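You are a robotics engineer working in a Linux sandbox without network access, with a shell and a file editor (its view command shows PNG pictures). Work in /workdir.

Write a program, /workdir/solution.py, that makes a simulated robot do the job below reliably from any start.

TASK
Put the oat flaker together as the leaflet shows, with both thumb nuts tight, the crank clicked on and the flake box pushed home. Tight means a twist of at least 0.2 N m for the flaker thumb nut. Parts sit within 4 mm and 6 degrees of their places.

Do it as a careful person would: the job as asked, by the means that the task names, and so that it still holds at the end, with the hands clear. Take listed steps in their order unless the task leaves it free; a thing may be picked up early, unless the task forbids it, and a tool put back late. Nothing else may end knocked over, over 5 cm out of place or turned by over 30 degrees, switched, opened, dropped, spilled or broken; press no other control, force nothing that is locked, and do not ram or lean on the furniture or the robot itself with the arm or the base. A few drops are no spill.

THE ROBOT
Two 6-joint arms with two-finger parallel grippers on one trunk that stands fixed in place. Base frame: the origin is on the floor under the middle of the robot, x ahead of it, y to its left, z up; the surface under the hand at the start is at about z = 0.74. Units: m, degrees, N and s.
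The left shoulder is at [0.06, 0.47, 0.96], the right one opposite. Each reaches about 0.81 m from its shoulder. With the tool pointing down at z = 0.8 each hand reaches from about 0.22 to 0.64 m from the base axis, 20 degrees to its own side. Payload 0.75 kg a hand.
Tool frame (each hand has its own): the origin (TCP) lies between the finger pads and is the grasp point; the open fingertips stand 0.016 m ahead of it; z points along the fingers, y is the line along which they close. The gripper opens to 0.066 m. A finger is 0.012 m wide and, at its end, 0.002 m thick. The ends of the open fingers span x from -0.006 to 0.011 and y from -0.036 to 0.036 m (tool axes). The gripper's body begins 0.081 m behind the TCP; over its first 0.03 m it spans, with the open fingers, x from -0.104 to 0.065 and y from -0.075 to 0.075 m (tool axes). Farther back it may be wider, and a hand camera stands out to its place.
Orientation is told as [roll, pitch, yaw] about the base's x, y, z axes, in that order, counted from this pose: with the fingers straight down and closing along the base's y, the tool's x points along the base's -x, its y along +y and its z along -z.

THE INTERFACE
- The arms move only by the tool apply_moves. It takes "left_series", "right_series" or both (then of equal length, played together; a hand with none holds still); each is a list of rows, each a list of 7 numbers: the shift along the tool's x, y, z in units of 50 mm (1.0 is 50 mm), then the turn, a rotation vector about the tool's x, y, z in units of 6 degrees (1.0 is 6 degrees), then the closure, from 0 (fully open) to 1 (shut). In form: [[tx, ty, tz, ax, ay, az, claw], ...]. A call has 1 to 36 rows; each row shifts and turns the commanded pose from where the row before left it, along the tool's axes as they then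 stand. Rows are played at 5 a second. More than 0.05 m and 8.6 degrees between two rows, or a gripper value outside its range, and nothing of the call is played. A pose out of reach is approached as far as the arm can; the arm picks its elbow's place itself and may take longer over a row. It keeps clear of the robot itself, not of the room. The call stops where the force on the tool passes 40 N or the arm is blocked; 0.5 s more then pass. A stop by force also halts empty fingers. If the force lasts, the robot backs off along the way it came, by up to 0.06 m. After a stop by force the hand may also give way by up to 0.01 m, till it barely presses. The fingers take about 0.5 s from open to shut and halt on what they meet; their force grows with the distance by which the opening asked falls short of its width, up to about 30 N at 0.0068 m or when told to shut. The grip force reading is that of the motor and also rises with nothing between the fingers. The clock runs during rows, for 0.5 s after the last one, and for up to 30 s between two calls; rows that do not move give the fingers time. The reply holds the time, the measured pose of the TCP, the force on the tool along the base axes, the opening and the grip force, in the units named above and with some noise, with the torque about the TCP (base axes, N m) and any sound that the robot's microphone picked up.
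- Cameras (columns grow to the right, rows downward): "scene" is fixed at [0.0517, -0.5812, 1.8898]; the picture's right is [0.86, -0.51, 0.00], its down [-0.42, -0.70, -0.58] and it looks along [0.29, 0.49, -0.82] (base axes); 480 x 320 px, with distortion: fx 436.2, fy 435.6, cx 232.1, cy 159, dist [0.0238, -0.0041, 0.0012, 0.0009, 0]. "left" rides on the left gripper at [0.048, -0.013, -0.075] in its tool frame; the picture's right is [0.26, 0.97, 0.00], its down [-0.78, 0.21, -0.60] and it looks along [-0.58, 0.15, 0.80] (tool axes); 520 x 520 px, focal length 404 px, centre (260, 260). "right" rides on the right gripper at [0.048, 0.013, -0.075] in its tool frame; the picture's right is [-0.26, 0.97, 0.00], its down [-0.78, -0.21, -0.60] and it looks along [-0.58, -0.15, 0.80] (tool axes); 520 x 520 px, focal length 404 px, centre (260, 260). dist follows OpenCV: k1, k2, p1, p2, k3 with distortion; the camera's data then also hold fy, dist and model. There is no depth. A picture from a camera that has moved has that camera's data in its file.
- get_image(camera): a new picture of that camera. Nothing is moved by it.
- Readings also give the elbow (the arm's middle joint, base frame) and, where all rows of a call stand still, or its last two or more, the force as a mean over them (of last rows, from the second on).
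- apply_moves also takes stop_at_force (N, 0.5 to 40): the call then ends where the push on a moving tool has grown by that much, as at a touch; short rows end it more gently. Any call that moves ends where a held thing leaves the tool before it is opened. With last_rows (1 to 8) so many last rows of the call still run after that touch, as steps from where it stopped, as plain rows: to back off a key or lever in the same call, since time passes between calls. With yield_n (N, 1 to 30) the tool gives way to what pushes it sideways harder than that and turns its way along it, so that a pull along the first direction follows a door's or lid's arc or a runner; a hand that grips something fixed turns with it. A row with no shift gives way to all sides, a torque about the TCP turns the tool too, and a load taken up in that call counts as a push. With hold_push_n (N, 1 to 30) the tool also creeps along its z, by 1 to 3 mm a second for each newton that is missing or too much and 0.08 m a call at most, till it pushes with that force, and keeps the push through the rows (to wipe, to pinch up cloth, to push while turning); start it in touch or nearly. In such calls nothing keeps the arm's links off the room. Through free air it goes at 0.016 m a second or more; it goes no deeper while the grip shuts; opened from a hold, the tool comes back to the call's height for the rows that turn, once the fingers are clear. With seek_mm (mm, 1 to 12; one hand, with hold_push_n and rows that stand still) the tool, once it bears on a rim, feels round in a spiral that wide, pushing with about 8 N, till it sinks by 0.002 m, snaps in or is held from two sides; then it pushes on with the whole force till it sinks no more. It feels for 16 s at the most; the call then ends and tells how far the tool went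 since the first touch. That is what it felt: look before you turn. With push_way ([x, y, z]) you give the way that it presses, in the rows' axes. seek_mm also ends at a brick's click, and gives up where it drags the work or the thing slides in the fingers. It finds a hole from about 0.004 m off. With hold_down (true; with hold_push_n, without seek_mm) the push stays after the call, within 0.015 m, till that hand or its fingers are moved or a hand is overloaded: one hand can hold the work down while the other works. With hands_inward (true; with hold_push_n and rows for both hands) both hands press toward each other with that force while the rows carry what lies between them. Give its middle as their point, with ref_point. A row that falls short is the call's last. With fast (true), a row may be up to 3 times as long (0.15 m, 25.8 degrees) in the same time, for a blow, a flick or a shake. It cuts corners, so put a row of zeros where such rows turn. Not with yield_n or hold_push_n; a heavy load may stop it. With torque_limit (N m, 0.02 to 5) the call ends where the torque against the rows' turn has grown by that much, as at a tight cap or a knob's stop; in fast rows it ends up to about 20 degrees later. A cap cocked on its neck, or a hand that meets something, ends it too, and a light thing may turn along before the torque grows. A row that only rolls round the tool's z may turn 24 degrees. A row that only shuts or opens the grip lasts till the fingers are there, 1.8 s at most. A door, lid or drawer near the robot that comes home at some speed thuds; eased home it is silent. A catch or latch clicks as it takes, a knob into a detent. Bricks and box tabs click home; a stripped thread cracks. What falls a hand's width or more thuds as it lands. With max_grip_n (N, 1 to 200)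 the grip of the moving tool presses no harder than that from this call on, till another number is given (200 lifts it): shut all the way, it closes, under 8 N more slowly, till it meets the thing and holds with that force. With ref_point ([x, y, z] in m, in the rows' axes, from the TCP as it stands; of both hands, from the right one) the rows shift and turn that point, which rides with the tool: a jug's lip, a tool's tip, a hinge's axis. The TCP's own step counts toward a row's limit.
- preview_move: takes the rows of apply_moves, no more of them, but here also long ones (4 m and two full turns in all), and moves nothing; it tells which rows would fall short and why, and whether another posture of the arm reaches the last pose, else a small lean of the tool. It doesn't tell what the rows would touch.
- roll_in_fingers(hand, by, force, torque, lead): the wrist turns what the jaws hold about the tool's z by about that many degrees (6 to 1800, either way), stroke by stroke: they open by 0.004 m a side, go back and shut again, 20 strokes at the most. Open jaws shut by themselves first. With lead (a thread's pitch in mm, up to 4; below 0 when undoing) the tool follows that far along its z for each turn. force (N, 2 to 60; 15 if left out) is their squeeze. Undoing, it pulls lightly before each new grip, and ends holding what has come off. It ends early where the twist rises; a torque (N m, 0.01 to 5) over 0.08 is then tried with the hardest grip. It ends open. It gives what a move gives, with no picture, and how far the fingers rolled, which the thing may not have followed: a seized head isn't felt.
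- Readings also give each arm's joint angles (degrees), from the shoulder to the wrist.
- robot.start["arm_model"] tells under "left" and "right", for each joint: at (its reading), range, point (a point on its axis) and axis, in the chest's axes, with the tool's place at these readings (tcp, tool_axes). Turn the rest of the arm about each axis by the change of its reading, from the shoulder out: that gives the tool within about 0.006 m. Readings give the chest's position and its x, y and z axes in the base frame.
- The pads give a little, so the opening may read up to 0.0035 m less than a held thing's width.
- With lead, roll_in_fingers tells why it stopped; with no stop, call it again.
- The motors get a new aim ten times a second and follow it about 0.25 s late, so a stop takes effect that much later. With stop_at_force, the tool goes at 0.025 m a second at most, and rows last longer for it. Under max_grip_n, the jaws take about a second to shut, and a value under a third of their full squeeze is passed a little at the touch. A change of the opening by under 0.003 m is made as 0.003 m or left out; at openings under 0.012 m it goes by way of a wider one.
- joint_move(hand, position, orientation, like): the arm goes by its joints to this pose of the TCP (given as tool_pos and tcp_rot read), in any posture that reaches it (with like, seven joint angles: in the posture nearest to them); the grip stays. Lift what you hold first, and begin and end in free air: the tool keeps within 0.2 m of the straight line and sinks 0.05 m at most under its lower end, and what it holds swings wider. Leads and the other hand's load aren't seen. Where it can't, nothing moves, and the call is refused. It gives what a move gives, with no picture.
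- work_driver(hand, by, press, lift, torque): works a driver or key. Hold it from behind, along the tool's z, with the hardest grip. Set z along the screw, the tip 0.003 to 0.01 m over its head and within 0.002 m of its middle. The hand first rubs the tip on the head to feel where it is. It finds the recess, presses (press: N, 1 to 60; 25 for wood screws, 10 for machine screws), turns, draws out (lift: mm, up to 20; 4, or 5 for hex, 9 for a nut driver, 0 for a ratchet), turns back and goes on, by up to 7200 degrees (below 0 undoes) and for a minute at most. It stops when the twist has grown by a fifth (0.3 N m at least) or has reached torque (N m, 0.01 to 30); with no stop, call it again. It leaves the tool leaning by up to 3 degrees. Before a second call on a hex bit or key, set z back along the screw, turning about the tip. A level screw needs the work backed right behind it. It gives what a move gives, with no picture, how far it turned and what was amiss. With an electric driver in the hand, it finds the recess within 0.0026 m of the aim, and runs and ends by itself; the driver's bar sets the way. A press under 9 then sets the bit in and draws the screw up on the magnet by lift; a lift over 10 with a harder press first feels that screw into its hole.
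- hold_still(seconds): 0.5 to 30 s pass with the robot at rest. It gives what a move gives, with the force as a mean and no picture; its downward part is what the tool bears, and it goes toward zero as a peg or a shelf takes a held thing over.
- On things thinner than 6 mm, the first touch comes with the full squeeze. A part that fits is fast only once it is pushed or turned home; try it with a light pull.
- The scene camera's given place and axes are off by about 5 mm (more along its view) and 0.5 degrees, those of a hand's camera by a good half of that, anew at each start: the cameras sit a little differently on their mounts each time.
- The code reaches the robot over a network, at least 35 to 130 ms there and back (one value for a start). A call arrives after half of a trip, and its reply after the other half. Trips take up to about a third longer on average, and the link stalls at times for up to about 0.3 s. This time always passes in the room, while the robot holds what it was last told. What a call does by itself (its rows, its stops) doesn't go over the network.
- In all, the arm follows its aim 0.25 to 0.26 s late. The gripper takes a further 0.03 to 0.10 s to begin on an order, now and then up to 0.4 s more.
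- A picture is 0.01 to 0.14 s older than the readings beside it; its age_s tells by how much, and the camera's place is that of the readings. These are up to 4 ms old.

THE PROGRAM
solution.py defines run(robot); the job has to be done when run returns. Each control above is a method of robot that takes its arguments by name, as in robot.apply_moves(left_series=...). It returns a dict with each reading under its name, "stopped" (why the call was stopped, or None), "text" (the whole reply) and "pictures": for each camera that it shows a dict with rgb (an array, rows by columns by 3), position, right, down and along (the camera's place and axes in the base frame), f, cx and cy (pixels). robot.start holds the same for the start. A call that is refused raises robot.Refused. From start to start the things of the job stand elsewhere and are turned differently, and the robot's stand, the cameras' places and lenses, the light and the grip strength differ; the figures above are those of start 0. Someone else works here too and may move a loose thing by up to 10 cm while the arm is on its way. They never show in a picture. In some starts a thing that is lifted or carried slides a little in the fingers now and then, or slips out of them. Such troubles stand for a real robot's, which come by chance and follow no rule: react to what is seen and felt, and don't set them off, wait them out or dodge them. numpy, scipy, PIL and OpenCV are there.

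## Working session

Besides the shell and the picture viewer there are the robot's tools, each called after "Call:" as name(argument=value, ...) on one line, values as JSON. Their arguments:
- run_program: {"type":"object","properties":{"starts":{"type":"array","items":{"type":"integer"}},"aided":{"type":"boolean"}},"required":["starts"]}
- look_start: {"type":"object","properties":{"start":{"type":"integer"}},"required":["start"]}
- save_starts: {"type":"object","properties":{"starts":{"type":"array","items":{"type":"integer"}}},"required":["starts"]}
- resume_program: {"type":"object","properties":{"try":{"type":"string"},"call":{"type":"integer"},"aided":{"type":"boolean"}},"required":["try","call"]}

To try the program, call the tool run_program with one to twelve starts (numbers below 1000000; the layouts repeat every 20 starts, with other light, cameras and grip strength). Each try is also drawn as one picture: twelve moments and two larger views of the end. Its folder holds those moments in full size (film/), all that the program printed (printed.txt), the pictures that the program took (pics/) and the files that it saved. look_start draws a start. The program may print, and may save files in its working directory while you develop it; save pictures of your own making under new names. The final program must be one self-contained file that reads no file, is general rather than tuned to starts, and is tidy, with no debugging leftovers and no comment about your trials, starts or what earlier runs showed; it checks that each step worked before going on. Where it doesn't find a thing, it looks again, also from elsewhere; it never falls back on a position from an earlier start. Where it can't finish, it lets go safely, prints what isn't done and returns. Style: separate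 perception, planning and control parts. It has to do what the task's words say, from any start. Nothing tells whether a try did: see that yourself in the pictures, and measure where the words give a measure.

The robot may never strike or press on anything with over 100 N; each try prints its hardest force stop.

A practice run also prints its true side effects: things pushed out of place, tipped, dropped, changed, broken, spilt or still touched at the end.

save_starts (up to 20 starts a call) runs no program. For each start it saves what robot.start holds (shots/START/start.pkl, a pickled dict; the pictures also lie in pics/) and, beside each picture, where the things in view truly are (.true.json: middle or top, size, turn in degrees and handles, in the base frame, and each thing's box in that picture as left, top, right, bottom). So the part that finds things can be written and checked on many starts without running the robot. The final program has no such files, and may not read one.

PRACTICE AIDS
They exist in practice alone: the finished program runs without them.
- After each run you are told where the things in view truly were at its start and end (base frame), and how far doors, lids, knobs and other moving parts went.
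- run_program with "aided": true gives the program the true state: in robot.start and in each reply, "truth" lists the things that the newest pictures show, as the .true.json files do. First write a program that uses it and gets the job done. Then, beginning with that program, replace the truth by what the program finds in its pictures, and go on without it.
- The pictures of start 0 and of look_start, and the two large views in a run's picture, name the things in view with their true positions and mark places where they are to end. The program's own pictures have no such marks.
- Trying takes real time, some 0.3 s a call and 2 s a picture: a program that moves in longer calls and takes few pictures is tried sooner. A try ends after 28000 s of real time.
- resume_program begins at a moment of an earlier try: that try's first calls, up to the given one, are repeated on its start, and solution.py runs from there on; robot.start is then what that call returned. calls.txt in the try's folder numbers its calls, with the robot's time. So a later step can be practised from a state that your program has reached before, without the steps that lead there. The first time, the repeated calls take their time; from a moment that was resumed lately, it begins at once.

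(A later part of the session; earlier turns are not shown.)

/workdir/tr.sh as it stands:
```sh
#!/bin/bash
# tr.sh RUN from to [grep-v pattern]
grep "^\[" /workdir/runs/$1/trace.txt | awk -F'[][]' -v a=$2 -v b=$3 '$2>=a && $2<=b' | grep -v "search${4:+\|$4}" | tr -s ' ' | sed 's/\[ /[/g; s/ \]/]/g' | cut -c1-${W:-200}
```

```bash
cd /workdir && cat src/h_bench.py
```

```text
# ======================================================================================
# Keeping track of the bench
# ======================================================================================

TABLE_HEIGHT = 0.74
FRAME_VIEWS = [(30, 0, 0.3), (75, -20, 0.26), (50, 20, 0.32), (0, -25, 0.26), (-35, 5, 0.3), (10, 20, 0.34)]
FRAME_SPOTS = [(0.5, 0.05), (0.5, -0.05), (0.5, 0.2), (0.5, -0.2), (0.38, 0.05), (0.62, -0.05)]
PART_SPOTS = [(0.52, 0.27), (0.45, 0.42), (0.42, 0.2), (0.64, 0.2), (0.62, 0.42), (0.56, 0.04), (0.45, 0.58)]
ANYWHERE = firmness(spread((50, 50, 2.5), (0.5, 0.5, 10)))
FRAME_DOUBT = firmness(spread((4, 4, 3), (0.6, 0.6, 1.5)), pivot=0.1 * EZ)
FRAME_PUSHED = firmness(spread((12, 12, 3), (0.7, 0.7, 8)))
NEARBY = firmness(spread((5, 5, 2), (0.5, 0.5, 5)))

Loose = namedtuple("Loose", "kind place merit eye sure", defaults=[np.zeros(3), False])


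def on_table(points):
    return (points[..., 0] > 0.15) & (points[..., 0] < 0.8) & (np.abs(points[..., 1]) < 0.75)


def shows_frame(sighting):
    return sighting.quality > 0.35 and sighting.support > 40


def middle(part):
    return carry(part.place, part.kind.shape.middle)


def confirms(part, earlier):
    """Whether a part shows at the same spot from elsewhere, as a drawing of it on the leaflet would not."""
    return (part.kind is earlier.kind and np.linalg.norm(middle(part) - middle(earlier)) < 7 * MM
            and (earlier.sure or np.linalg.norm(part.eye - earlier.eye) > 0.04))


class Bench:
    """What is known of the things on the table, and the looks that keep it up to date."""

    def __init__(self, arms):
        self.arms = self.left, self.right = arms
        self.frame, self.table, self.readings, self.stand = None, None, [], 0
        self.flaker, self.fitted, self.loose, self.dropped = FRAME, [], [], set()

    def note_fitted(self, shape, seat):
        self.fitted.append((shape, seat))
        self.flaker = joined([(FRAME, SAME), *self.fitted], "flaker")

    def arm_for(self, kind):
        return self.left if kind.side == "left" else self.right

    def other(self, arm):
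        return self.right if arm is self.left else self.left

    @property
    def safe_height(self):
        return TABLE_HEIGHT + self.flaker.corners[:, 2].max() + 0.06

    @property
    def floor(self):
        """The height at which loose parts rest, on a tray or about as well on the table."""
        return self.frame[2, 3] + 3 * MM

    def park(self, arm):
        rest = pose(leaning(0, 0), (0.33, 0.9 * arm.chain.shoulder[1], self.safe_height + 0.04))
        if np.linalg.norm(arm.tool[:3, 3] - rest[:3, 3]) > 0.08:
            arm.travel(rest, self.safe_height)

    def look_at(self, arm, point, distance, yaw=0.0, tilt=0.0):
        """A picture of a point; the yaw counts outward from the direction in which the arm reaches for it."""
        yaw = yaw * np.sign(arm.chain.shoulder[1]) + heading(point - arm.chain.shoulder)
        arm.travel(viewpoint(arm, point, distance, yaw, tilt, self.safe_height), self.safe_height)
        return arm.look()

    def watch(self, arm, point, bodies):
        """Posts a camera low beside the work, clear of the given bodies."""
        tool = viewpoint(arm, point, 0.27, heading(point - arm.chain.shoulder), 25, TABLE_HEIGHT + 0.14, bodies)
        arm.travel(tool, self.safe_height)

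    def find_mounts(self):
        for arm in self.arms:
            shots = [arm.robot.start["pictures"][arm.side]]
            arm.travel(pose(leaning(0, 0), (0.4, 0.7 * arm.chain.shoulder[1], 1.03)), self.safe_height)
            shots.append(arm.look().shot)
            self.park(arm)
            arm.eye.find_mount(shots + [arm.look().shot], arm.gap)

    def find_frame(self):
        """Looks about for the frame; gives the arm that saw it."""
        lies = [flat_pose(0, 0, TABLE_HEIGHT, yaw) for yaw in range(-72, 73, 12)]
        for x, y in FRAME_SPOTS:
            arm = self.left if y > 0 else self.right
            self.park(self.other(arm))
            picture = self.look_at(arm, np.array([x, y, TABLE_HEIGHT + 0.05]), 0.38, 35, -5)
            found = picture.search(self.flaker, lies, firmness(spread((50, 50, 20), (4, 4, 10))), on_table)
            if found and found[0].quality > 0.45 and found[0].support > 80:
                self.frame, self.stand = found[0].place, self.stand + 1
                return arm
        raise Trouble("the frame was not found")

    def study_frame(self, arm, views):
        """Sights the frame from several sides and calibrates the arm on it; gives the joints and pictures."""
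        self.park(self.other(arm))
        taken = []
        for yaw, tilt, distance in views:
            picture = self.look_at(arm, carry(self.frame, (0, 0, 0.06)), distance, yaw, tilt)
            taken.append((arm.joints, picture.shot))
            known = sum(reading.arm is arm for reading in self.readings)
            sighting = picture.track(self.flaker, self.frame, firmness(spread(20, 4) if known < 3 else spread(10, 2)))
            if sighting.quality > 0.45 and sighting.support > 80:
                self.readings.append(Reading(arm, arm.joints, picture.camera, sighting, self.stand))
                chains, places = calibrate(self.arms, self.readings, TABLE_HEIGHT)
                self.frame = places[self.stand]
                for each in self.arms:
                    each.chain = chains[each]
        return taken

    def map_table(self, arm, taken):
        for yaw in (20, 70):
            shot = self.look_at(arm, carry(self.frame, (-0.14, -0.4 * self.frame[1, 3], 0)), 0.4, yaw, -30).shot
            taken.append((arm.joints, shot))
        pictures = [arm.eye.picture(shot, arm.chain.tool(joints), FULL_GAP) for joints, shot in taken]
        self.table = TableMap(pictures, FRAME, self.frame)

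    def sight_frame(self, picture, others=(), prior=FRAME_DOUBT):
        """The frame's pose as this picture has it, which also makes up for what is left of the arm's errors."""
        sighting = picture.track(self.flaker, self.frame, prior, others)
        if not shows_frame(sighting):
            raise Trouble("the frame is not where it was")
        top = carry(sighting.place, 0.1 * EZ)
        self.frame = flat_pose(*top[:2], self.frame[2, 3], heading(sighting.place[:, 0]))
        return sighting.place

    def frame_is_near(self, arm):
        """Whether the frame still stands about where it stood."""
        self.park(self.other(arm))
        picture = self.look_at(arm, carry(self.frame, (0, 0, 0.08)), 0.3, 20)
        sighting = picture.track(self.flaker, self.frame, FRAME_PUSHED)
        if sighting.quality > 0.42:
            self.sight_frame(picture, prior=FRAME_PUSHED)
        return sighting.quality > 0.42

    def sight_part(self, picture, shape, guesses, doubt, others=()):
        """Sightings of a part that lies near one of some places on the frame and of the frame, if both show."""
        hiding = [(shape, self.frame @ guesses[0])] if len(guesses) == 1 else []
        frame = picture.track(self.flaker, self.frame, FRAME_DOUBT, [*hiding, *others])
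        if not shows_frame(frame):
            return None
        others, prior = [(self.flaker, frame.place), *others], firmness(doubt)
        guesses = sorted((frame.place @ guess for guess in guesses),
                         key=lambda guess: -picture.slide(shape, guess, prior, others, 8)[0])
        part = max((picture.track(shape, guess, prior, others) for guess in guesses[:3]), key=merit)
        if part.quality > 0.35 and part.support > 20 and picture.colour_lead(shape, part.place, others) > -0.05:
            return part, frame
        return None

    def inspect(self, step, distances, at_hand):
        """Where on the frame a part is that should be one of these distances before its seat; None if it is not seen.

        A hand that has just left the part looks from where it is. What seems amiss gets a look from elsewhere.
        """
        kind, arm, place = step.kind, at_hand or self.arm_for(step.kind), None
        guesses = [before_seat(step, distance) @ twin for distance in distances
                   for twin in (kind.twins if kind is CRANK else [SAME])]
        for yaw in (None, 0, 40) if at_hand else (0, 40):
            if yaw is None:
                views = [(arm.look(), ()), (self.other(arm).look(), [(hand(FULL_GAP), arm.tool)])]
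            else:
                self.park(self.other(arm))
                views = [(self.look_at(arm, carry(self.frame @ step.seat, kind.shape.middle), 0.22, yaw, 10), ())]
            pairs = [self.sight_part(picture, kind.shape, guesses, spread(4, 5), others) for picture, others in views]
            pairs = [pair for pair in pairs if pair]
            if pairs:
                first = inverse(pairs[0][1].place) @ pairs[0][0].place
                guess = min(guesses, key=lambda each: np.linalg.norm(difference(each, first) / spread(1, 1)))
                place = inverse(self.frame) @ nudged(self.frame @ guess, joint_step(pairs, guess, firmness(spread(4, 5))))
                print('inspect', kind.shape.name, yaw, np.round(difference(place, guess) / spread(1, 1), 1), np.round(difference(guess, step.seat) / spread(1, 1)))  #DBG
                if is_within(step, place, distances[0]):
                    break
        return place

    def survey(self, picture, kinds):
        """Notes the loose parts that a picture shows. Gives them, and the doubtful matches."""
        flaker, found, doubtful = [(self.flaker, self.frame)], [], []
        covered = picture.silhouette(flaker)

        def allowed(points):
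            return on_table(points) & (sample(covered, picture.pixels(points)) == 0)

        for kind in kinds:
            sightings = []
            for fall in [np.eye(3), *(kind.falls if kind.shape in self.dropped else ())]:
                sightings += picture.search(kind.shape, lies(kind, self.floor, fall), ANYWHERE, allowed, flaker)
            for part in [part for part in self.loose if part.kind is kind]:
                sightings.append(picture.track(kind.shape, part.place, NEARBY, flaker))
                if sightings[-1].quality < 0.4 and picture.shown_share(kind.shape, part.place, flaker) > 0.7:
                    self.forget(part)
            for sighting in sightings:
                part = Loose(kind, sighting.place, merit(sighting), picture.camera[:3, 3], False)
                if picture.convinces(kind, sighting, ANYWHERE, flaker):
                    sure = sighting.quality > 0.5 and any(confirms(part, earlier) for earlier in self.loose)
                    found.append(part._replace(sure=sure))
                elif sighting.quality > 0.45:
                    doubtful.append(part)
        known, self.loose = self.loose, []
        for part in sorted(found, key=lambda part: -part.merit) + known:
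            if self.vacant(part):
                self.loose.append(part)
        print('loose', [(p.kind.shape.name, np.round(p.place[:3, 3] * 1000).astype(int).tolist()) for p in self.loose if any(p is f for f in found)])  #DBG
        return [part for part in self.loose if any(part is new for new in found)], list(filter(self.vacant, doubtful))

    def vacant(self, part):
        return all(np.linalg.norm(middle(part) - middle(other)) > 0.024 for other in self.loose)

    def find(self, kind):
        """Looks for a loose part, first where it was last seen and then all over the table."""
        first = 1 if kind.side == "left" else -1
        last = [middle(part)[:2] for part in self.loose if part.kind is kind]
        spots = [(x, y * side) for side in (first, -first) for x, y in PART_SPOTS]
        if last:
            spots = last + sorted(spots, key=lambda spot: np.linalg.norm(spot - last[0]))
        missing = {step.kind.shape: step.kind for step in LEAFLET[len(self.fitted):]}.values()
        for yaw, (x, y) in itertools.product((15, -45), spots):
            arm = self.left if y + 0.1 * first > 0 else self.right
            kinds = [each for each in missing if each is kind or each.side == arm.side]
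            self.park(self.other(arm))
            for more_yaw, distance in ((0, 0.34), (-30, 0.27), (20, 0.3)):
                picture = self.look_at(arm, np.array([x, y, TABLE_HEIGHT + 0.02]), distance, yaw + more_yaw, -10)
                found, doubtful = ([part for part in parts if part.kind is kind] for parts in self.survey(picture, kinds))
                if found and found[0].sure:
                    return found[0]
                if not found + doubtful:
                    break
                x, y, _ = middle((found + doubtful)[0])
        self.dropped.add(kind.shape)
        raise Trouble(f"the {kind.shape.name} was not found")

    def follow_part(self, picture, part, place, doubt):
        """Where a picture shows a loose part that was within some millimetres and degrees of a place."""
        prior = firmness(spread((doubt, doubt, 2), (0.5, 0.5, doubt)))
        sighting = picture.track(part.kind.shape, place, prior, self.around(part))
        if sighting.quality < 0.35:
            raise Trouble(f"the {part.kind.shape.name} is no longer where it was")
        return sighting.place

    def note_dropped(self, kind, point):
        """Has the search for a part begin under where it was lost, and allow for its having fallen over."""
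        self.dropped.add(kind.shape)
        self.loose.insert(0, Loose(kind, shifted(lies(kind, self.floor)[0], point * (1, 1, 0)), 0.0))

    def forget(self, part):
        self.loose = [other for other in self.loose if other is not part]

    def around(self, part):
        """The bodies that a hand must keep clear of at a loose part."""
        return [(self.flaker, self.frame)] + [(other.kind.shape, other.place) for other in self.loose if other is not part]
```

```bash
cd /workdir && cat src/i_job.py
```

```text
# ======================================================================================
# The job
# ======================================================================================

TRIES = 6
MOST_NUT_TURNS = 11
BRACE_POINT, HUB_BACK, KNOB_END = np.array([(-15.6, 46.1, 70), (0, -26, 0), (-71.5, 0, 27.7)]) * MM
WANTED_TWIST, LEAST_TWIST = 0.42, 0.34  # As read, in N m; the joints' friction accounts for up to 0.1 of it.


class Load:
    """A part in a hand, and the frame as that hand has to aim for it."""

    def __init__(self, arm, step, plan, place, frame):
        self.arm, self.step, self.shape, self.plan, self.frame = arm, step, step.kind.shape, plan, frame
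        self.origin, self.way = place, frame[:3, :3] @ step.way
        self.held = inverse(arm.tool) @ place
        self.held[1, 3] = inverse(plan.grip.tool)[1, 3]

    @property
    def place(self):
        return self.arm.tool @ self.held

    def tool_at(self, distance):
        """The tool pose that brings the part this far before its seat."""
        return self.frame @ before_seat(self.step, distance) @ self.plan.twin @ inverse(self.held)

    @property
    def distance(self):
        return (carry(self.frame, self.step.seat[:3, 3]) - self.place[:3, 3]) @ self.way

    @property
    def is_held(self):
        return self.arm.claw == 1 and self.arm.gap > 0.6 * MM and abs(self.arm.gap - self.plan.grip.width) < 4 * MM

    def check(self):
        if not self.is_held:
            raise Trouble(f"the {self.shape.name} is not in the fingers")

    def feel_way_in(self):
        """Works a part that has stalled off the rim of its fit. Tells whether it went on."""
        before = self.distance
        if self.way[2] < -0.5:
            self.arm.seek(self.way)
        else:
            self.arm.wriggle(self.tool_at(before - MM), self.way)
        return self.distance < before - 2 * MM

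    def back_out(self):
        """Draws the part out of its fit, if it is in there."""
        clear = self.step.entry + 0.012
        if np.linalg.norm(self.place[:3, 3] - carry(self.frame, self.step.seat[:3, 3])) < clear:
            self.arm.glide(shifted(self.arm.tool, -self.way * (clear - self.distance)), 0.004, free=False)

    def sight(self, picture, others=()):
        """Measures anew how the part lies in the fingers."""
        self.check()
        tool = self.arm.tool
        prior = firmness(spread((3, 0.5, 3), (1.5, 6, 1.5)), tool, carry(tool, PINCH) - self.place[:3, 3])
        sighting = picture.track(self.shape, self.place, prior, others)
        if sighting.quality > 0.3:
            self.held = inverse(tool) @ sighting.place
        print('  held', difference(self.held, inverse(self.plan.grip.tool)) / spread(1, 1), 'gap', self.arm.gap)  #DBG
        if np.linalg.norm(turn_vector(self.held @ self.plan.grip.tool)) > np.radians(14):
            raise Trouble(f"the {self.shape.name} has turned in the fingers")
        return sighting

    def tell(self, tag):  #DBG
        print(' ', tag, np.round(difference(inverse(self.frame) @ self.place, self.step.seat @ self.plan.twin) / spread(1, 1), 1), self.arm.force)  #DBG


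class Job:
    def __init__(self, robot):
        self.arms = self.left, self.right = Arm(robot, "left"), Arm(robot, "right")
        self.robot, self.bench = robot, Bench(self.arms)
        self.load, self.rest, self.part_at_frame = None, None, False

    @property
    def clicked(self):
        return any(arm.heard_snap for arm in self.arms)

    def assemble(self):
        self.persist(lambda again: self.bench.find_mounts())
        self.persist(lambda again: self.set_up_frame())
        for step in LEAFLET:
            self.persist(lambda again: self.fit(step, again))

    def persist(self, action):
        """Does something, and after a mishap clears the hands and does it again."""
        for attempt in range(TRIES):
            try:
                if attempt:
                    self.clear_hands()
                return action(attempt > 0)
            except (Trouble, self.robot.Refused) as trouble:
                print(f"Mishap: {trouble}.")
                reason = str(trouble)
        raise Trouble(reason)

    def clear_hands(self):
        """Puts back what a hand still holds and takes both hands away from the work."""
        load = self.load
        if load and load.step.kind is CRANK and self.clicked:
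            load = None
        if load and load.is_held:
            load.back_out()
            self.set_down(min((self.rest @ twin for twin in load.step.kind.twins),
                              key=lambda place: np.linalg.norm(difference(place, load.origin)[3:])))
        elif load:
            self.bench.note_dropped(load.step.kind, carry(load.place, load.shape.middle))
        self.load = None
        for arm in self.arms:
            if arm.claw > 0 and arm.tool[2, 3] < self.bench.safe_height - 0.02:
                arm.relax()
                arm.let_go()
            arm.open()
        for arm in sorted(self.arms, key=lambda each: -each.tool[2, 3]):
            self.bench.park(arm)

    def set_up_frame(self):
        """Finds the frame, calibrates the arms on it and draws it to where both hands reach it."""
        bench = self.bench
        arm = bench.find_frame()
        bench.map_table(arm, bench.study_frame(arm, FRAME_VIEWS))
        spot = work_spot(bench.frame, bench.table, [each.chain.shoulder for each in self.arms])
        for _ in range(3):
            if np.linalg.norm(spot[:3, 3] - bench.frame[:3, 3]) > 0.025:
                self.pull_frame(arm, shifted(bench.frame, spot[:3, 3] - bench.frame[:3, 3]))
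        bench.study_frame(arm, FRAME_VIEWS[1:4])
        bench.study_frame(bench.other(arm), FRAME_VIEWS)

    def pull_frame(self, arm, spot):
        bench = self.bench
        grip = plan_pull(arm, bench.frame, spot)
        print('pull', bench.frame[:3, 3] * 1000, spot[:3, 3] * 1000, grip.tool[:3, 3] * 1000, grip.tool[:3, 2])  #DBG
        shift = spot[:3, 3] - bench.frame[:3, 3]
        arm.travel(withdrawn(bench.frame @ grip.tool, 0.06), bench.safe_height, spot @ grip.tool)
        hold = bench.sight_frame(arm.look()) @ grip.tool
        arm.open(opening(grip))
        arm.glide(hold, 0.012)
        arm.settle(hold, 2 * MM, tries=2)
        arm.shut()
        if abs(arm.gap - grip.width) < 4 * MM:
            bench.frame, bench.stand = shifted(bench.frame, arm.drag(shift) * (1, 1, 0)), bench.stand + 1
        arm.let_go(22 * MM)
        bench.sight_frame(arm.look(), prior=FRAME_PUSHED)

    def fit(self, step, again):
        """Puts the part of a step in its place. After a mishap it goes on from where the part has got to."""
        bench, kind, place, arm = self.bench, step.kind, None, None
        loose_fit = step.free if kind in (NUT, CRANK, BOX) else 0.0
        if again and not bench.frame_is_near(bench.arm_for(kind)):
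            self.set_up_frame()
        if self.part_at_frame:
            place = bench.inspect(step, (loose_fit, 0.0, step.entry), None)
        if place is None:
            arm = self.set_in(self.pick(step))
        elif not is_within(step, place, loose_fit):
            arm = self.set_in(self.pick(step, Loose(kind, bench.frame @ place, 0.0)))
        if kind is NUT:
            arm = self.screw_down(step)
        elif kind is BOX:
            arm = self.push_home(step)
        elif kind is CRANK and not self.clicked:
            arm = self.press_hub(step)
        place = bench.inspect(step, (0.0,), arm)
        if place is None or not is_within(step, place, 0.0):
            raise Trouble(f"the {kind.shape.name} is not in its place")
        bench.note_fitted(kind.shape, place if kind is CRANK else step.seat)
        self.part_at_frame = False

    def pick(self, step, askew=None):
        """Lifts the part of a step off the table, standing it up first if need be, or off the frame if askew there."""
        bench, kind = self.bench, step.kind
        arms = bench.arm_for(kind), bench.other(bench.arm_for(kind))
        fitted = [(shape, bench.frame @ seat) for shape, seat in bench.fitted]
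        for _ in range(4):
            part = askew or bench.find(kind)
            self.rest = self.rest if askew else part.place
            for arm in arms:
                plan = plan_transfer(arm, step, part.place, bench.around(part), bench.frame, fitted)
                if plan:
                    return self.grasp(arm, step, part, plan, -bench.frame[:3, :3] @ step.way if askew else EZ)
                righting = not askew and plan_righting(arm, kind, part.place, bench.around(part), bench.frame[2, 3])
                if righting:
                    self.grasp(arm, step, part, righting[0], EZ)
                    self.set_down(righting[1])
                    break
            else:
                break
        raise Trouble(f"no way to hold the {kind.shape.name} was found")

    def grasp(self, arm, step, part, plan, way_out):
        """Closes in on a part, looking twice on the way, grips it and draws it clear."""
        bench, place = self.bench, part.place
        bench.park(bench.other(arm))
        arm.open(opening(plan.grip))
        arm.travel(withdrawn(place @ plan.grip.tool, 0.07), bench.safe_height, place @ plan.grip.tool)
        place = bench.follow_part(arm.look(), part, place, 5)
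        arm.glide(withdrawn(place @ plan.grip.tool, 0.035), 0.008)
        place = bench.follow_part(arm.look(), part, place, 2)
        arm.approach(place @ plan.grip.tool)
        print('  at grip', difference(arm.tool, place @ plan.grip.tool) / spread(1, 1))  #DBG
        arm.shut()
        bench.forget(part)
        self.load = Load(arm, step, plan, place, bench.frame)
        self.left.heard_snap = self.right.heard_snap = False
        self.load.check()
        arm.glide(shifted(arm.tool, 0.05 * way_out), 0.01)
        self.load.sight(arm.look())
        return self.load

    def set_down(self, place):
        """Lowers the held part until its lowest point is where it would rest in this place, and lets go."""
        load, tool = self.load, place @ self.load.plan.grip.tool
        wanted, lowest = (carry(where, load.shape.corners)[:, 2].min() for where in (place, tool @ load.held))
        tool = shifted(tool, (wanted - lowest) * EZ)
        load.arm.travel(shifted(tool, 0.03 * EZ), self.bench.safe_height + 0.04, tool)
        load.arm.glide(tool, 0.004, free=False)
        self.bench.loose.insert(0, Loose(load.step.kind, place, 0.0))
        self.load, self.part_at_frame = None, False
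        load.arm.let_go()

    def set_in(self, load):
        """Brings a part into its fit and lets go of it. Gives the arm."""
        self.part_at_frame = True
        self.bring(load)
        self.insert(load)
        if load.step.kind is CRANK:
            self.click_on(load.place[:3, 3])
        self.load = None
        load.arm.let_go()
        return load.arm

    def bring(self, load):
        """Carries a part to the frame, with the other hand's camera posted to watch."""
        bench, arm = self.bench, load.arm
        goal = shifted(load.tool_at(0), load.frame[:3, :3] @ load.step.wait)
        hands = [(hand(FULL_GAP), tool) for tool in (goal, load.tool_at(0), raised(goal, bench.safe_height + 0.03))]
        bench.watch(bench.other(arm), carry(load.frame, load.step.seat[:3, 3]), hands)
        hanging = goal[2, 3] - carry(goal @ load.held, load.shape.corners)[:, 2].min()
        arm.travel(goal, bench.safe_height + hanging - 0.02, load.tool_at(load.step.free))

    def gauge(self, load, doubt):
        """Measures with both hands' cameras where the frame stands to the held part. Tells whether it could."""
        bench, arm, pairs = self.bench, load.arm, []
        picture = arm.look()
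        part = load.sight(picture, [(bench.flaker, load.frame)])
        pairs.append((part, picture.track(bench.flaker, load.frame, FRAME_DOUBT, [(load.shape, load.place)])))
        picture = bench.other(arm).look()
        fingers = Shape(hand_solids(arm.gap))
        frame = picture.track(bench.flaker, load.frame, FRAME_DOUBT, [(load.shape, load.place), (fingers, arm.tool)])
        seen = frame.place @ inverse(load.frame)
        others = [(bench.flaker, frame.place), (fingers, seen @ arm.tool)]
        pairs.append((picture.track(load.shape, seen @ load.place, firmness(doubt), others), frame))
        pairs = [(part, frame) for part, frame in pairs if part.quality > 0.3 and shows_frame(frame)]
        if pairs:
            step = joint_step(pairs, inverse(load.frame) @ load.place, firmness(doubt))
            load.frame = load.place @ inverse(nudged(load.place, step)) @ load.frame
        load.tell('gauged' if pairs else 'UNSEEN')  #DBG
        return bool(pairs)

    def line_up(self, load):
        arm, hover = load.arm, load.step.entry + 6 * MM
        if not self.gauge(load, spread(3, 1)):
            raise Trouble(f"the {load.shape.name} could not be seen at the frame")
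        arm.glide(load.tool_at(hover + 2 * MM), 0.006)
        self.gauge(load, spread(1, 0.4))
        arm.settle(load.tool_at(hover), 0.7 * MM, load.held[:3, 3], load.way, tries=4)
        load.tell('lined up')  #DBG

    def advance(self, load, distance):
        """Moves a part along its way in, till it stalls or is this far before its seat. Tells whether it got there."""
        before = np.inf
        while distance + 0.5 * MM < load.distance < before - 0.7 * MM:
            before = load.distance
            load.arm.glide(load.tool_at(max(before - 7 * MM, distance - 1.5 * MM)), 0.002, free=False)
            load.tell('advance')  #DBG
        return load.distance < distance + 2.5 * MM

    def insert(self, load):
        arm, step = load.arm, load.step
        for _ in range(5):
            self.line_up(load)
            while not self.advance(load, step.free) and load.feel_way_in():
                load.sight(arm.look(), [(self.bench.flaker, load.frame)])
                load.tell('sought')  #DBG
            self.gauge(load, spread(1.5, 0.5))
            if load.distance < step.free + 3 * MM:
                return
            load.back_out()
        raise Trouble(f"the {load.shape.name} does not go in")

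    def set_against(self, arm, point, way, distance, hiding=()):
        """Puts the shut fingertips this far before a point of the flaker. Gives the tool pose that touches it."""
        bench = self.bench
        touch = plan_touch(arm, bench.frame, point, way, [(bench.flaker, bench.frame)])
        print('touch', touch[:3, 2])  #DBG
        arm.travel(bench.frame @ shifted(touch, -way * (distance + 0.015)), bench.safe_height, bench.frame @ touch)
        frame = bench.sight_frame(arm.look(), hiding)
        arm.shut()
        arm.glide(frame @ shifted(touch, -way * distance), 0.004, free=False)
        return frame @ touch

    def click_on(self, hub):
        """Presses on the crank with the right hand until it snaps, while the left one holds the frame against it."""
        left, right, way = self.left, self.right, self.bench.frame[:3, 1]
        if self.clicked:
            return
        self.set_against(left, BRACE_POINT, -EY, -2 * MM)
        bracing, pressing, start = left.joints, right.joints, right.tool[:3, 3]
        for force in np.arange(4, 27, 2):
            left.bear(bracing, -max(3, force - 4) * way, carry(left.tool, FINGERTIP))
            right.bear(pressing, force * way, hub)
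            print('  press', force, left.force, right.force, (right.tool[:3, 3] - start) * 1000)  #DBG
            if self.clicked or np.linalg.norm(right.tool[:3, 3] - start) > 0.015:
                break
        for share in (0.5, 0):
            right.bear(pressing, share * force * way, hub)
            left.bear(bracing, -share * force * way, carry(left.tool, FINGERTIP))
        right.relax()
        left.let_go()

    def press_hub(self, step):
        """Presses a crank that hangs loose on its axle with the fingertips. Gives the arm."""
        touch = self.set_against(self.right, carry(step.seat, HUB_BACK), EY, 0.0)
        self.click_on(carry(touch, FINGERTIP))
        self.right.let_go()
        if not self.clicked:
            raise Trouble("the crank does not click on")
        return self.right

    def push_home(self, step):
        """Pushes the flake box in by its knob. Gives the arm."""
        arm, way = self.bench.arm_for(step.kind), self.bench.frame[:3, 0]
        box = step.kind.shape, self.bench.frame @ before_seat(step, step.free)
        touch = self.set_against(arm, carry(step.seat, KNOB_END), EX, step.free + 12 * MM, [box])
        arm.shove(shifted(touch, 7 * MM * way), way, 6)
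        arm.relax()
        arm.let_go()
        return arm

    def screw_down(self, step):
        """Runs a nut down its stud, stroke by stroke, and tightens it. Gives the arm."""
        bench, height, bears = self.bench, step.free, False
        nut = carry(bench.frame, step.seat[:3, 3] + height * EZ)
        arm, tilt, swing = plan_strokes(self.arms, nut)
        print('strokes', arm.side, tilt, swing)  #DBG
        bench.park(bench.other(arm))
        arm.open(NUT_OPENING)
        arm.travel(withdrawn(stroke_pose(arm, nut, tilt, swing), 0.03), bench.safe_height)
        for stroke in range(MOST_NUT_TURNS * 180 // swing):
            if bears or stroke < 2 or stroke % 4 == 0:
                pair = bench.sight_part(arm.look(), NUT.shape, [before_seat(step, height)], spread((1, 1, 2), 0.5))
                if not pair:
                    raise Trouble("the thumb nut is not seen on its stud")
                nut, height = pair[0].place[:3, 3], (inverse(pair[1].place) @ pair[0].place - step.seat)[2, 3]
                print('  nut', stroke, round(height * 1000, 1), arm.force)  #DBG
            poses = [stroke_pose(arm, nut, tilt, angle) for angle in np.linspace(swing, -swing, 2 + swing // 4)]
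            if not stroke:
                arm.glide(poses[0], 0.006)
            arm.settle(poses[0], 1.5 * MM, PINCH, tries=2)
            arm.shut()
            if not bears or height > 4 * MM:
                bears = not arm.follow([arm.joints_for(tool) for tool in poses[1:]], free=False, torque_limit=0.2)
            elif self.tighten(arm, nut):
                arm.open(NUT_OPENING)
                arm.relax()
                arm.glide(withdrawn(arm.tool, 0.05), 0.01)
                arm.open()
                return arm
            else:
                bears = False
            arm.open(NUT_OPENING)
            if bears:
                arm.jump(arm.aim)
            reached = min(range(len(poses)), key=lambda at: np.linalg.norm(difference(poses[at], arm.tool)[3:]))
            arm.follow([arm.joints_for(tool) for tool in poses[reached::-1]])
        raise Trouble("a thumb nut does not get tight")

    def tighten(self, arm, nut):
        """Turns a seated nut on by small steps until the twist is well over what is asked. Tells whether it got so."""
        start, most = arm.tool, 0.0
        for angle in np.arange(2.5, 41, 2.5):
            swing = pose(None, nut) @ flat_pose(0, 0, 0, -angle) @ pose(None, -nut)
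            arm.play([arm.joints_for(swing @ start) - arm.lags.mean(0)])
            most = max(most, (arm.moment + np.cross(arm.tool[:3, 3] - nut, arm.force))[2])
            print('  twist', angle, round(most, 2), arm.moment, arm.force)  #DBG
            if most > WANTED_TWIST:
                break
        return most > LEAST_TWIST


def run(robot):
    job = Job(robot)
    try:
        job.assemble()
        print("The oat flaker is put together.")
    except Trouble as trouble:
        missing = [step.kind.shape.name for step in LEAFLET[len(job.bench.fitted):]]
        print(f"Gave up, as {trouble}. Not fitted: {', '.join(missing)}.")
    try:
        job.persist(lambda again: job.clear_hands())
    except Trouble as trouble:
        print(f"The hands could not be taken clear, as {trouble}.")
```

```bash
cd /workdir && ls runs | tail -15 && W=150 ./tr.sh 031_start35 150 260 "cam\|held" | head -120
```

```text
030_start28
030_start31
030_start32
030_start33
030_start34
031_start25
031_start29
031_start30
031_start35
031_start36
031_start37
031_start38
031_start39
031_start41
031_start44
[150] pic44 track long roller q0.75 s129 at [416.5 61.1 895.4] 0.3 [-0. -0. -0.1 -0. 0.3 -0.3]
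[150] pic44 track flaker q0.53 s98 at [432.7 61.4 740.8] 0.3 [-0.4 -0.1 -0.3 0.1 -0.2 -0.1]
[151] pic45 track flaker q0.65 s256 at [434.1 60.5 742.5] 0.5 [1. -0.9 1.5 -0. 0.1 0.1]
[151] pic45 track long roller q0.69 s26 at [418.5 61.2 895.2] -0.0 [0.7 0.9 -1.7 0.4 0. 0.]
[151] gauged [0.3 0.2 62.4 -0.3 1.1 -0.2] [0.8 0.1 -1.6]
[153] pic46 track long roller q0.76 s130 at [416.4 60.4 882.4] 0.5 [0.4 -0.3 -0.2 1.2 0. 2.]
[153] pic46 track flaker q0.50 s135 at [431.8 61.2 741.6] 0.6 [0. -0. 0.1 -0.1 0.1 0.2]
[154] pic47 track flaker q0.65 s242 at [434.3 60.4 742.5] 0.5 [2.6 -0.8 1.1 -0.3 -0.1 0.2]
[154] pic47 track long roller q0.61 s15 at [418.9 60.7 882.3] 1.1 [0.1 0.6 -1.1 -0.1 -0. -0.]
[154] gauged [0. -0.5 49. 1.2 0.5 1.5] [1.2 1.1 -1.7]
[158] lined up [-0.1 -0.4 47.7 -0.3 0.2 -0.2] [-1.4 -4.2 -3.3]
[159] advance [-0.5 -0.2 42.8 -0.2 0.3 0.] [0.7 0.7 -1.1]
[160] advance [-1.1 -0.1 33.3 0. 0.4 0.1] [0.1 2.1 -1.7]
[161] advance [-1.1 0.1 25.9 0.1 0.3 -0.] [-0.5 -0.4 -1.9]
[162] advance [-1. 0.1 18.7 0.1 0.2 0.1] [-0.9 -0.2 -1.5]
[163] advance [0.1 0.1 12.2 0.2 0.2 -0.1] [0.3 -1.4 -2.4]
[164] advance [-0.4 0.1 5. -0.3 -0. 0.2] [0.2 -0.8 -1.3]
[165] pic48 track long roller q0.50 s46 at [415.6 61.7 839.7] 0.9 [-0.7 0.1 0.4 -1.5 -0. -1.8]
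[165] pic48 track flaker q0.58 s211 at [432.1 60.8 743.1] 0.7 [0.2 -0.4 1.3 -0.1 0.1 0.2]
[166] pic49 track flaker q0.65 s163 at [434.5 60.5 742.5] 0.6 [2.6 -0.7 0.7 -0.2 -0. 0.1]
[166] pic49 track long roller q0.00 s0 at [418.2 61.3 840.4] 1.2 [0. 0. 0. 0. 0. 0.]
[166] gauged [-1.1 0.9 5.2 -1.6 -0. -1.6] [0.2 -0.8 -1.3]
[171] pic50 track flaker q0.53 s229 at [431.8 60.8 741.7] 0.6 [-1.3 -0.6 0.7 -0.1 0.3 0.2]
[171] pic50 track long roller q0.51 s40 at [415.6 61.7 833.6] -0.2 [-1.1 1. 0.3 -0.6 0.1 -0.8]
[171] pic51 track flaker q0.65 s264 at [434.6 60.5 742.3] 0.6 [1.5 -1. 1.2 -0. 0. 0.2]
[171] pic51 track long roller q0.69 s19 at [419.2 61.6 832.4] 0.3 [0.2 1.3 -1.4 -0.3 -0. -0.4]
[171] inspect long roller None [-1. 1. 0.2 -0.5 -0. -0.7] [0. 0. 0. 0. 0. 0.]
[171] CHECKPOINT fit bearing block
[176] loose [('cover', [430, 364, 744]), ('hopper', [537, 354, 740]), ('bearing block', [335, 342, 744])]
[178] pic53 track bearing block q0.76 s67 at [335. 342. 744.1] 0.4 [0.4 0.5 0.2 -0.1 0. -0.4]
[178] pic53 track cover q0.78 s189 at [430. 364.7 743.9] -179.6 [0.4 0.6 -0.4 0.1 0.1 0.2]
[178] pic53 track hopper q0.74 s75 at [538.3 353.4 740.8] 90.4 [1.7 -0.5 0.6 0.1 0.1 -0.2]
[178] loose [('cover', [430, 365, 744]), ('hopper', [538, 353, 741]), ('bearing block', [335, 342, 744]), ('bearing block', [335, 407, 744])]
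[178] cheapest 12
[178] plan bearing block pick z [-0.17 -0. -0.98] x0 m16 put z [0.17 0. -0.98] x-180 m11 room [9.2, 5.4] 1 1
[182] pic54 track bearing block q0.64 s111 at [335.2 342.2 744.9] 0.3 [0.2 0.2 0.6 -0.1 -0.2 -0.1]
[184] pic55 track bearing block q0.13 s33 at [332.4 349.1 747.] 0.1 [-2.8 6.9 2.2 0. -0. -0.3]
[184] Mishap: the bearing block is no longer where it was.
[194] pic56 track flaker q0.64 s375 at [433. 61.2 740.5] 0.5 [-0.1 -0.2 -0.5 -0. -0. 0.1]
[194] pic56 track flaker q0.64 s375 at [433. 61.2 740.5] 0.5 [-0.1 -0.2 -0.5 -0. -0. 0.1]
[196] pic57 track bearing block q0.07 s5 at [339.5 337.4 744.6] 0.3 [4.5 -4.6 0.4 0. 0. -0.1]
[196] pic57 track bearing block q0.59 s38 at [334.6 407. 743.8] 0.4 [-0.1 -0.1 -0.1 0. 0. -0.1]
[196] pic57 track cover q0.75 s178 at [430.4 364.7 743.5] 0.4 [0.3 -0.1 -0.2 0.1 0.1 0.]
[196] pic57 track hopper q0.68 s102 at [538.9 353.7 741.] 90.5 [0.6 0.3 0.2 0. 0.2 0.1]
[196] loose [('cover', [430, 365, 743]), ('hopper', [538, 354, 742]), ('flake box', [454, 463, 744]), ('bearing block', [342, 371, 744]), ('bearing bl
[198] pic58 track bearing block q0.70 s51 at [341.6 371.6 744.3] 0.3 [-0.1 0.1 0.1 -0. 0. -0.1]
[198] pic58 track bearing block q0.67 s51 at [334.4 407.2 743.9] 0.6 [-0.2 0.2 0. 0.1 0. 0.2]
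[198] pic58 track cover q0.73 s186 at [429.9 365. 743.3] 0.4 [-0.5 0.3 -0.2 0.1 0.1 0.]
[198] pic58 track hopper q0.71 s95 at [537. 353.8 741.2] 90.4 [-1.1 0.1 -0.5 0.1 -0. -0.1]
[198] pic58 track flake box q0.70 s53 at [453.6 463.3 744.1] 0.1 [-0.5 0.1 -0.3 0. 0. -0.2]
[198] loose [('cover', [430, 365, 743]), ('hopper', [537, 354, 742]), ('bearing block', [342, 372, 744]), ('bearing block', [334, 407, 744])]
[198] cheapest 214
[198] plan bearing block pick z [-0.17 -0. -0.98] x0 m12 put z [0.17 0. -0.98] x-179 m11 room [9.2, 5.4] 1 1
[202] pic59 track bearing block q0.68 s142 at [342.5 371.7 744.7] -179.8 [0.8 0.1 0.6 -0.1 -0.3 0.]
[204] pic60 track bearing block q0.68 s164 at [342.5 371.3 744.6] -179.7 [-0. -0.4 -0.1 -0.3 -0.3 0.1]
[213] at grip [0.35 -2.49 1.34 -0.03 -0.15 -0.47]
[216] pic61 track bearing block q0.64 s158 at [342.8 373.1 794.1] -179.3 [-0.1 -0.2 -0.4 -0.5 -0. 0.1]
[216] CHECKPOINT holding
[222] pic62 track bearing block q0.53 s131 at [431.9 25. 873.9] 0.3 [-0.2 0. 0. -0. 0.3 -0.]
[222] pic62 track flaker q0.50 s182 at [432.5 60.8 742.3] 0.3 [-0.5 -0.4 1.3 -0.1 0.2 -0.2]
[223] pic63 track flaker q0.60 s349 at [432.9 60. 740.9] 0.6 [-0.1 -1.2 -0.2 -0.1 -0. 0.]
[223] pic63 track bearing block q0.43 s37 at [432. 23.9 872.5] 0.4 [0.3 -0.3 -1.3 -0.3 -0.4 0.1]
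[223] gauged [-1.3 0.8 35.5 1.3 1.1 -0.] [5.4 -6.1 -0.1]
[225] pic64 track bearing block q0.46 s112 at [432. 24.7 859.9] 0.1 [-0. 0. -0. 0. 0.1 0.]
[225] pic64 track flaker q0.56 s185 at [432.2 61.1 742.5] 0.3 [-0.3 -0.2 0. -0.1 0. -0.]
[226] pic65 track flaker q0.59 s332 at [432.7 60.1 740.9] 0.6 [0.2 -1.2 -1.5 -0.2 -0.2 0.3]
[226] pic65 track bearing block q0.37 s28 at [432.1 23.4 858.4] 0.3 [0.1 -0.4 -0.1 -0. -0. -0.]
[226] gauged [-1. 0.4 21.4 0.8 0.9 -0.2] [4.2 -5.7 -0.5]
[230] lined up [0.7 -0.3 30. 0.6 0.4 -0.1] [1.6 -1.2 -1.8]
[231] advance [-0.7 1.3 19.4 0.3 0.1 -0.1] [4. -6.4 0.1]
[232] advance [-1.3 0.9 5.9 0.5 0.2 0.1] [-0.5 -0.1 1.2]
[233] advance [-1.3 1. -0.9 0.1 0.3 0.4] [-2.8 2.6 8.9]
[234] pic66 track bearing block q0.50 s120 at [432.2 24.6 837.8] 0.3 [-0.1 -0. 0. -0.1 0.4 -0.2]
[234] pic66 track flaker q0.56 s229 at [433.1 61. 742.] 0.3 [0.8 -0.3 -0.6 -0.1 -0.4 0.]
[235] pic67 track flaker q0.59 s311 at [433.1 60.1 740.9] 0.5 [0.8 -1.3 -1.6 -0.2 -0.2 0.3]
[235] pic67 track bearing block q0.43 s26 at [433. 23. 836.1] 0.5 [0.1 -0.6 -0.2 -0.1 -0.1 -0.1]
[235] gauged [-0.4 0.2 -0.6 -0.1 0.8 0.] [-2.8 2.6 8.9]
[240] pic68 track flaker q0.55 s255 at [432.5 61.1 742.2] 0.3 [-0.5 -0.2 1.2 -0.1 0.1 -0.2]
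[240] pic68 track bearing block q0.62 s106 at [431.9 24. 838.4] 0.2 [-1. -0.2 0.1 -0.2 0.5 -0.1]
[240] pic69 track flaker q0.60 s340 at [433.1 60.1 741.] 0.6 [0.1 -1.2 -0.1 -0.1 -0. 0.]
[240] pic69 track bearing block q0.50 s33 at [433.4 22.6 836.1] 0.3 [-0. -0.7 -1. -1.6 -0.1 -0.3]
[240] inspect bearing block None [-0.4 -0.5 -0.7 -0.9 -0. -0.2] [0. 0. 0. 0. 0. 0.]
[240] CHECKPOINT fit bearing block
[245] pic70 track bearing block q0.24 s16 at [335.6 404. 743.7] 4.1 [1.2 -3.3 -0.2 0.1 0. 3.4]
[245] pic70 track cover q0.77 s168 at [430.3 368.4 743.5] -0.2 [0.4 3.4 0.2 0. -0. -0.6]
[245] pic70 track hopper q0.70 s106 at [538.7 356. 740.9] 90.1 [2.1 2.2 -0.9 -0. 0.2 -0.3]
[245] pic70 track flake box q0.70 s110 at [455.5 466.6 744.2] -0.2 [1.4 3.5 -0.1 0.1 -0.1 -0.5]
[245] loose [('cover', [430, 368, 743]), ('flake box', [456, 467, 744]), ('hopper', [539, 356, 741])]
[247] pic71 track cover q0.70 s199 at [430. 368.3 743.5] 0.0 [-0.3 -0.1 0.1 -0. 0. 0.2]
[247] pic71 track hopper q0.66 s134 at [536.8 355.9 741.] 90.3 [-1.9 -0. 0.1 0.2 0.1 0.2]
[247] pic71 track flake box q0.72 s142 at [454.8 466.1 744.6] -0.4 [-0.7 -0.6 0.6 -0.1 -0.1 -0.1]
[247] loose [('cover', [430, 368, 744]), ('flake box', [455, 466, 745]), ('hopper', [537, 356, 741])]
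[249] pic72 track cover q0.57 s101 at [430.5 367.8 743.1] 179.8 [0.5 -0.5 -0.5 -0.1 0. -0.2]
[249] pic72 track hopper q0.00 s0 at [536.8 355.9 741.] 90.3 [0. 0. 0. 0. 0. 0.]
[249] pic72 track flake box q0.70 s105 at [454.8 466.6 745.3] 0.0 [0.1 0.6 0.6 0.1 0.1 0.3]
[249] loose [('flake box', [455, 467, 745]), ('cover', [431, 368, 743])]
[251] pic73 track cover q0.79 s72 at [429.3 368. 743.8] -0.2 [-1.3 0.2 0.8 0.2 0. -0.]
[251] pic73 track hopper q0.55 s14 at [535.4 357. 740.8] 91.2 [-1.4 1.1 -0.2 -0. -0. 0.9]
[251] pic73 track flake box q0.00 s0 at [454.7 466.6 745.3] 0.0 [0. 0. 0. 0. 0. 0.]
[251] loose []
[253] pic74 track cover q0.69 s198 at [429.4 367.3 744.6] -0.4 [-1.2 -0.4 1.6 -0. 0. -0.2]
[253] pic74 track hopper q0.65 s93 at [536.5 356.8 739.5] 90.1 [-0.3 0.9 -1.5 -0. -0. -0.2]
[253] pic74 track flake box q0.71 s32 at [454.3 465.2 745.] -0.5 [-0.4 -1.4 -0.3 0.1 0. -0.5]
[253] loose [('cover', [429, 367, 745]), ('hopper', [537, 357, 739])]
[255] pic75 track cover q0.79 s102 at [429.4 367.6 744.9] 180.0 [0.1 0.5 0.1 -0. 0. 0.4]
[255] pic75 track hopper q0.69 s233 at [534.4 355.7 743.3] 89.9 [-2.1 -1.1 3.8 -0.1 0.1 -0.2]
[255] pic75 track flake box q0.74 s119 at [454.5 465.3 745.7] -0.2 [-0.3 -1.3 0.4 -0.1 -0. -0.2]
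[255] loose [('hopper', [534, 356, 744]), ('flake box', [454, 465, 746])]
[257] pic76 track cover q0.66 s160 at [429.8 368.3 742.9] 179.8 [0.4 1.1 -1.9 0.1 0.1 0.2]
[257] pic76 track hopper q0.68 s131 at [535.9 355.5 741.6] 90.0 [1.4 -0.1 -2.1 -0.2 -0.1 0.]
[257] pic76 track flake box q0.75 s144 at [453.9 466.4 744.6] -0.1 [-0.5 1.1 -1.1 -0. -0. 0.1]
[257] loose [('cover', [430, 368, 743]), ('flake box', [454, 466, 744]), ('hopper', [536, 356, 742])]
[259] pic77 track cover q0.58 s16 at [429.6 367.9 743.2] 179.8 [-0.3 -0.4 0.3 -0.1 -0. -0.]
[259] pic77 track hopper q0.65 s70 at [534.9 356.5 742.5] 89.7 [-1. 1. 0.9 0.3 0.1 -0.3]
[259] pic77 track flake box q0.00 s0 at [454.2 466.5 744.2] -0.0 [0. 0. 0. 0. 0. 0.]
[259] loose []
```

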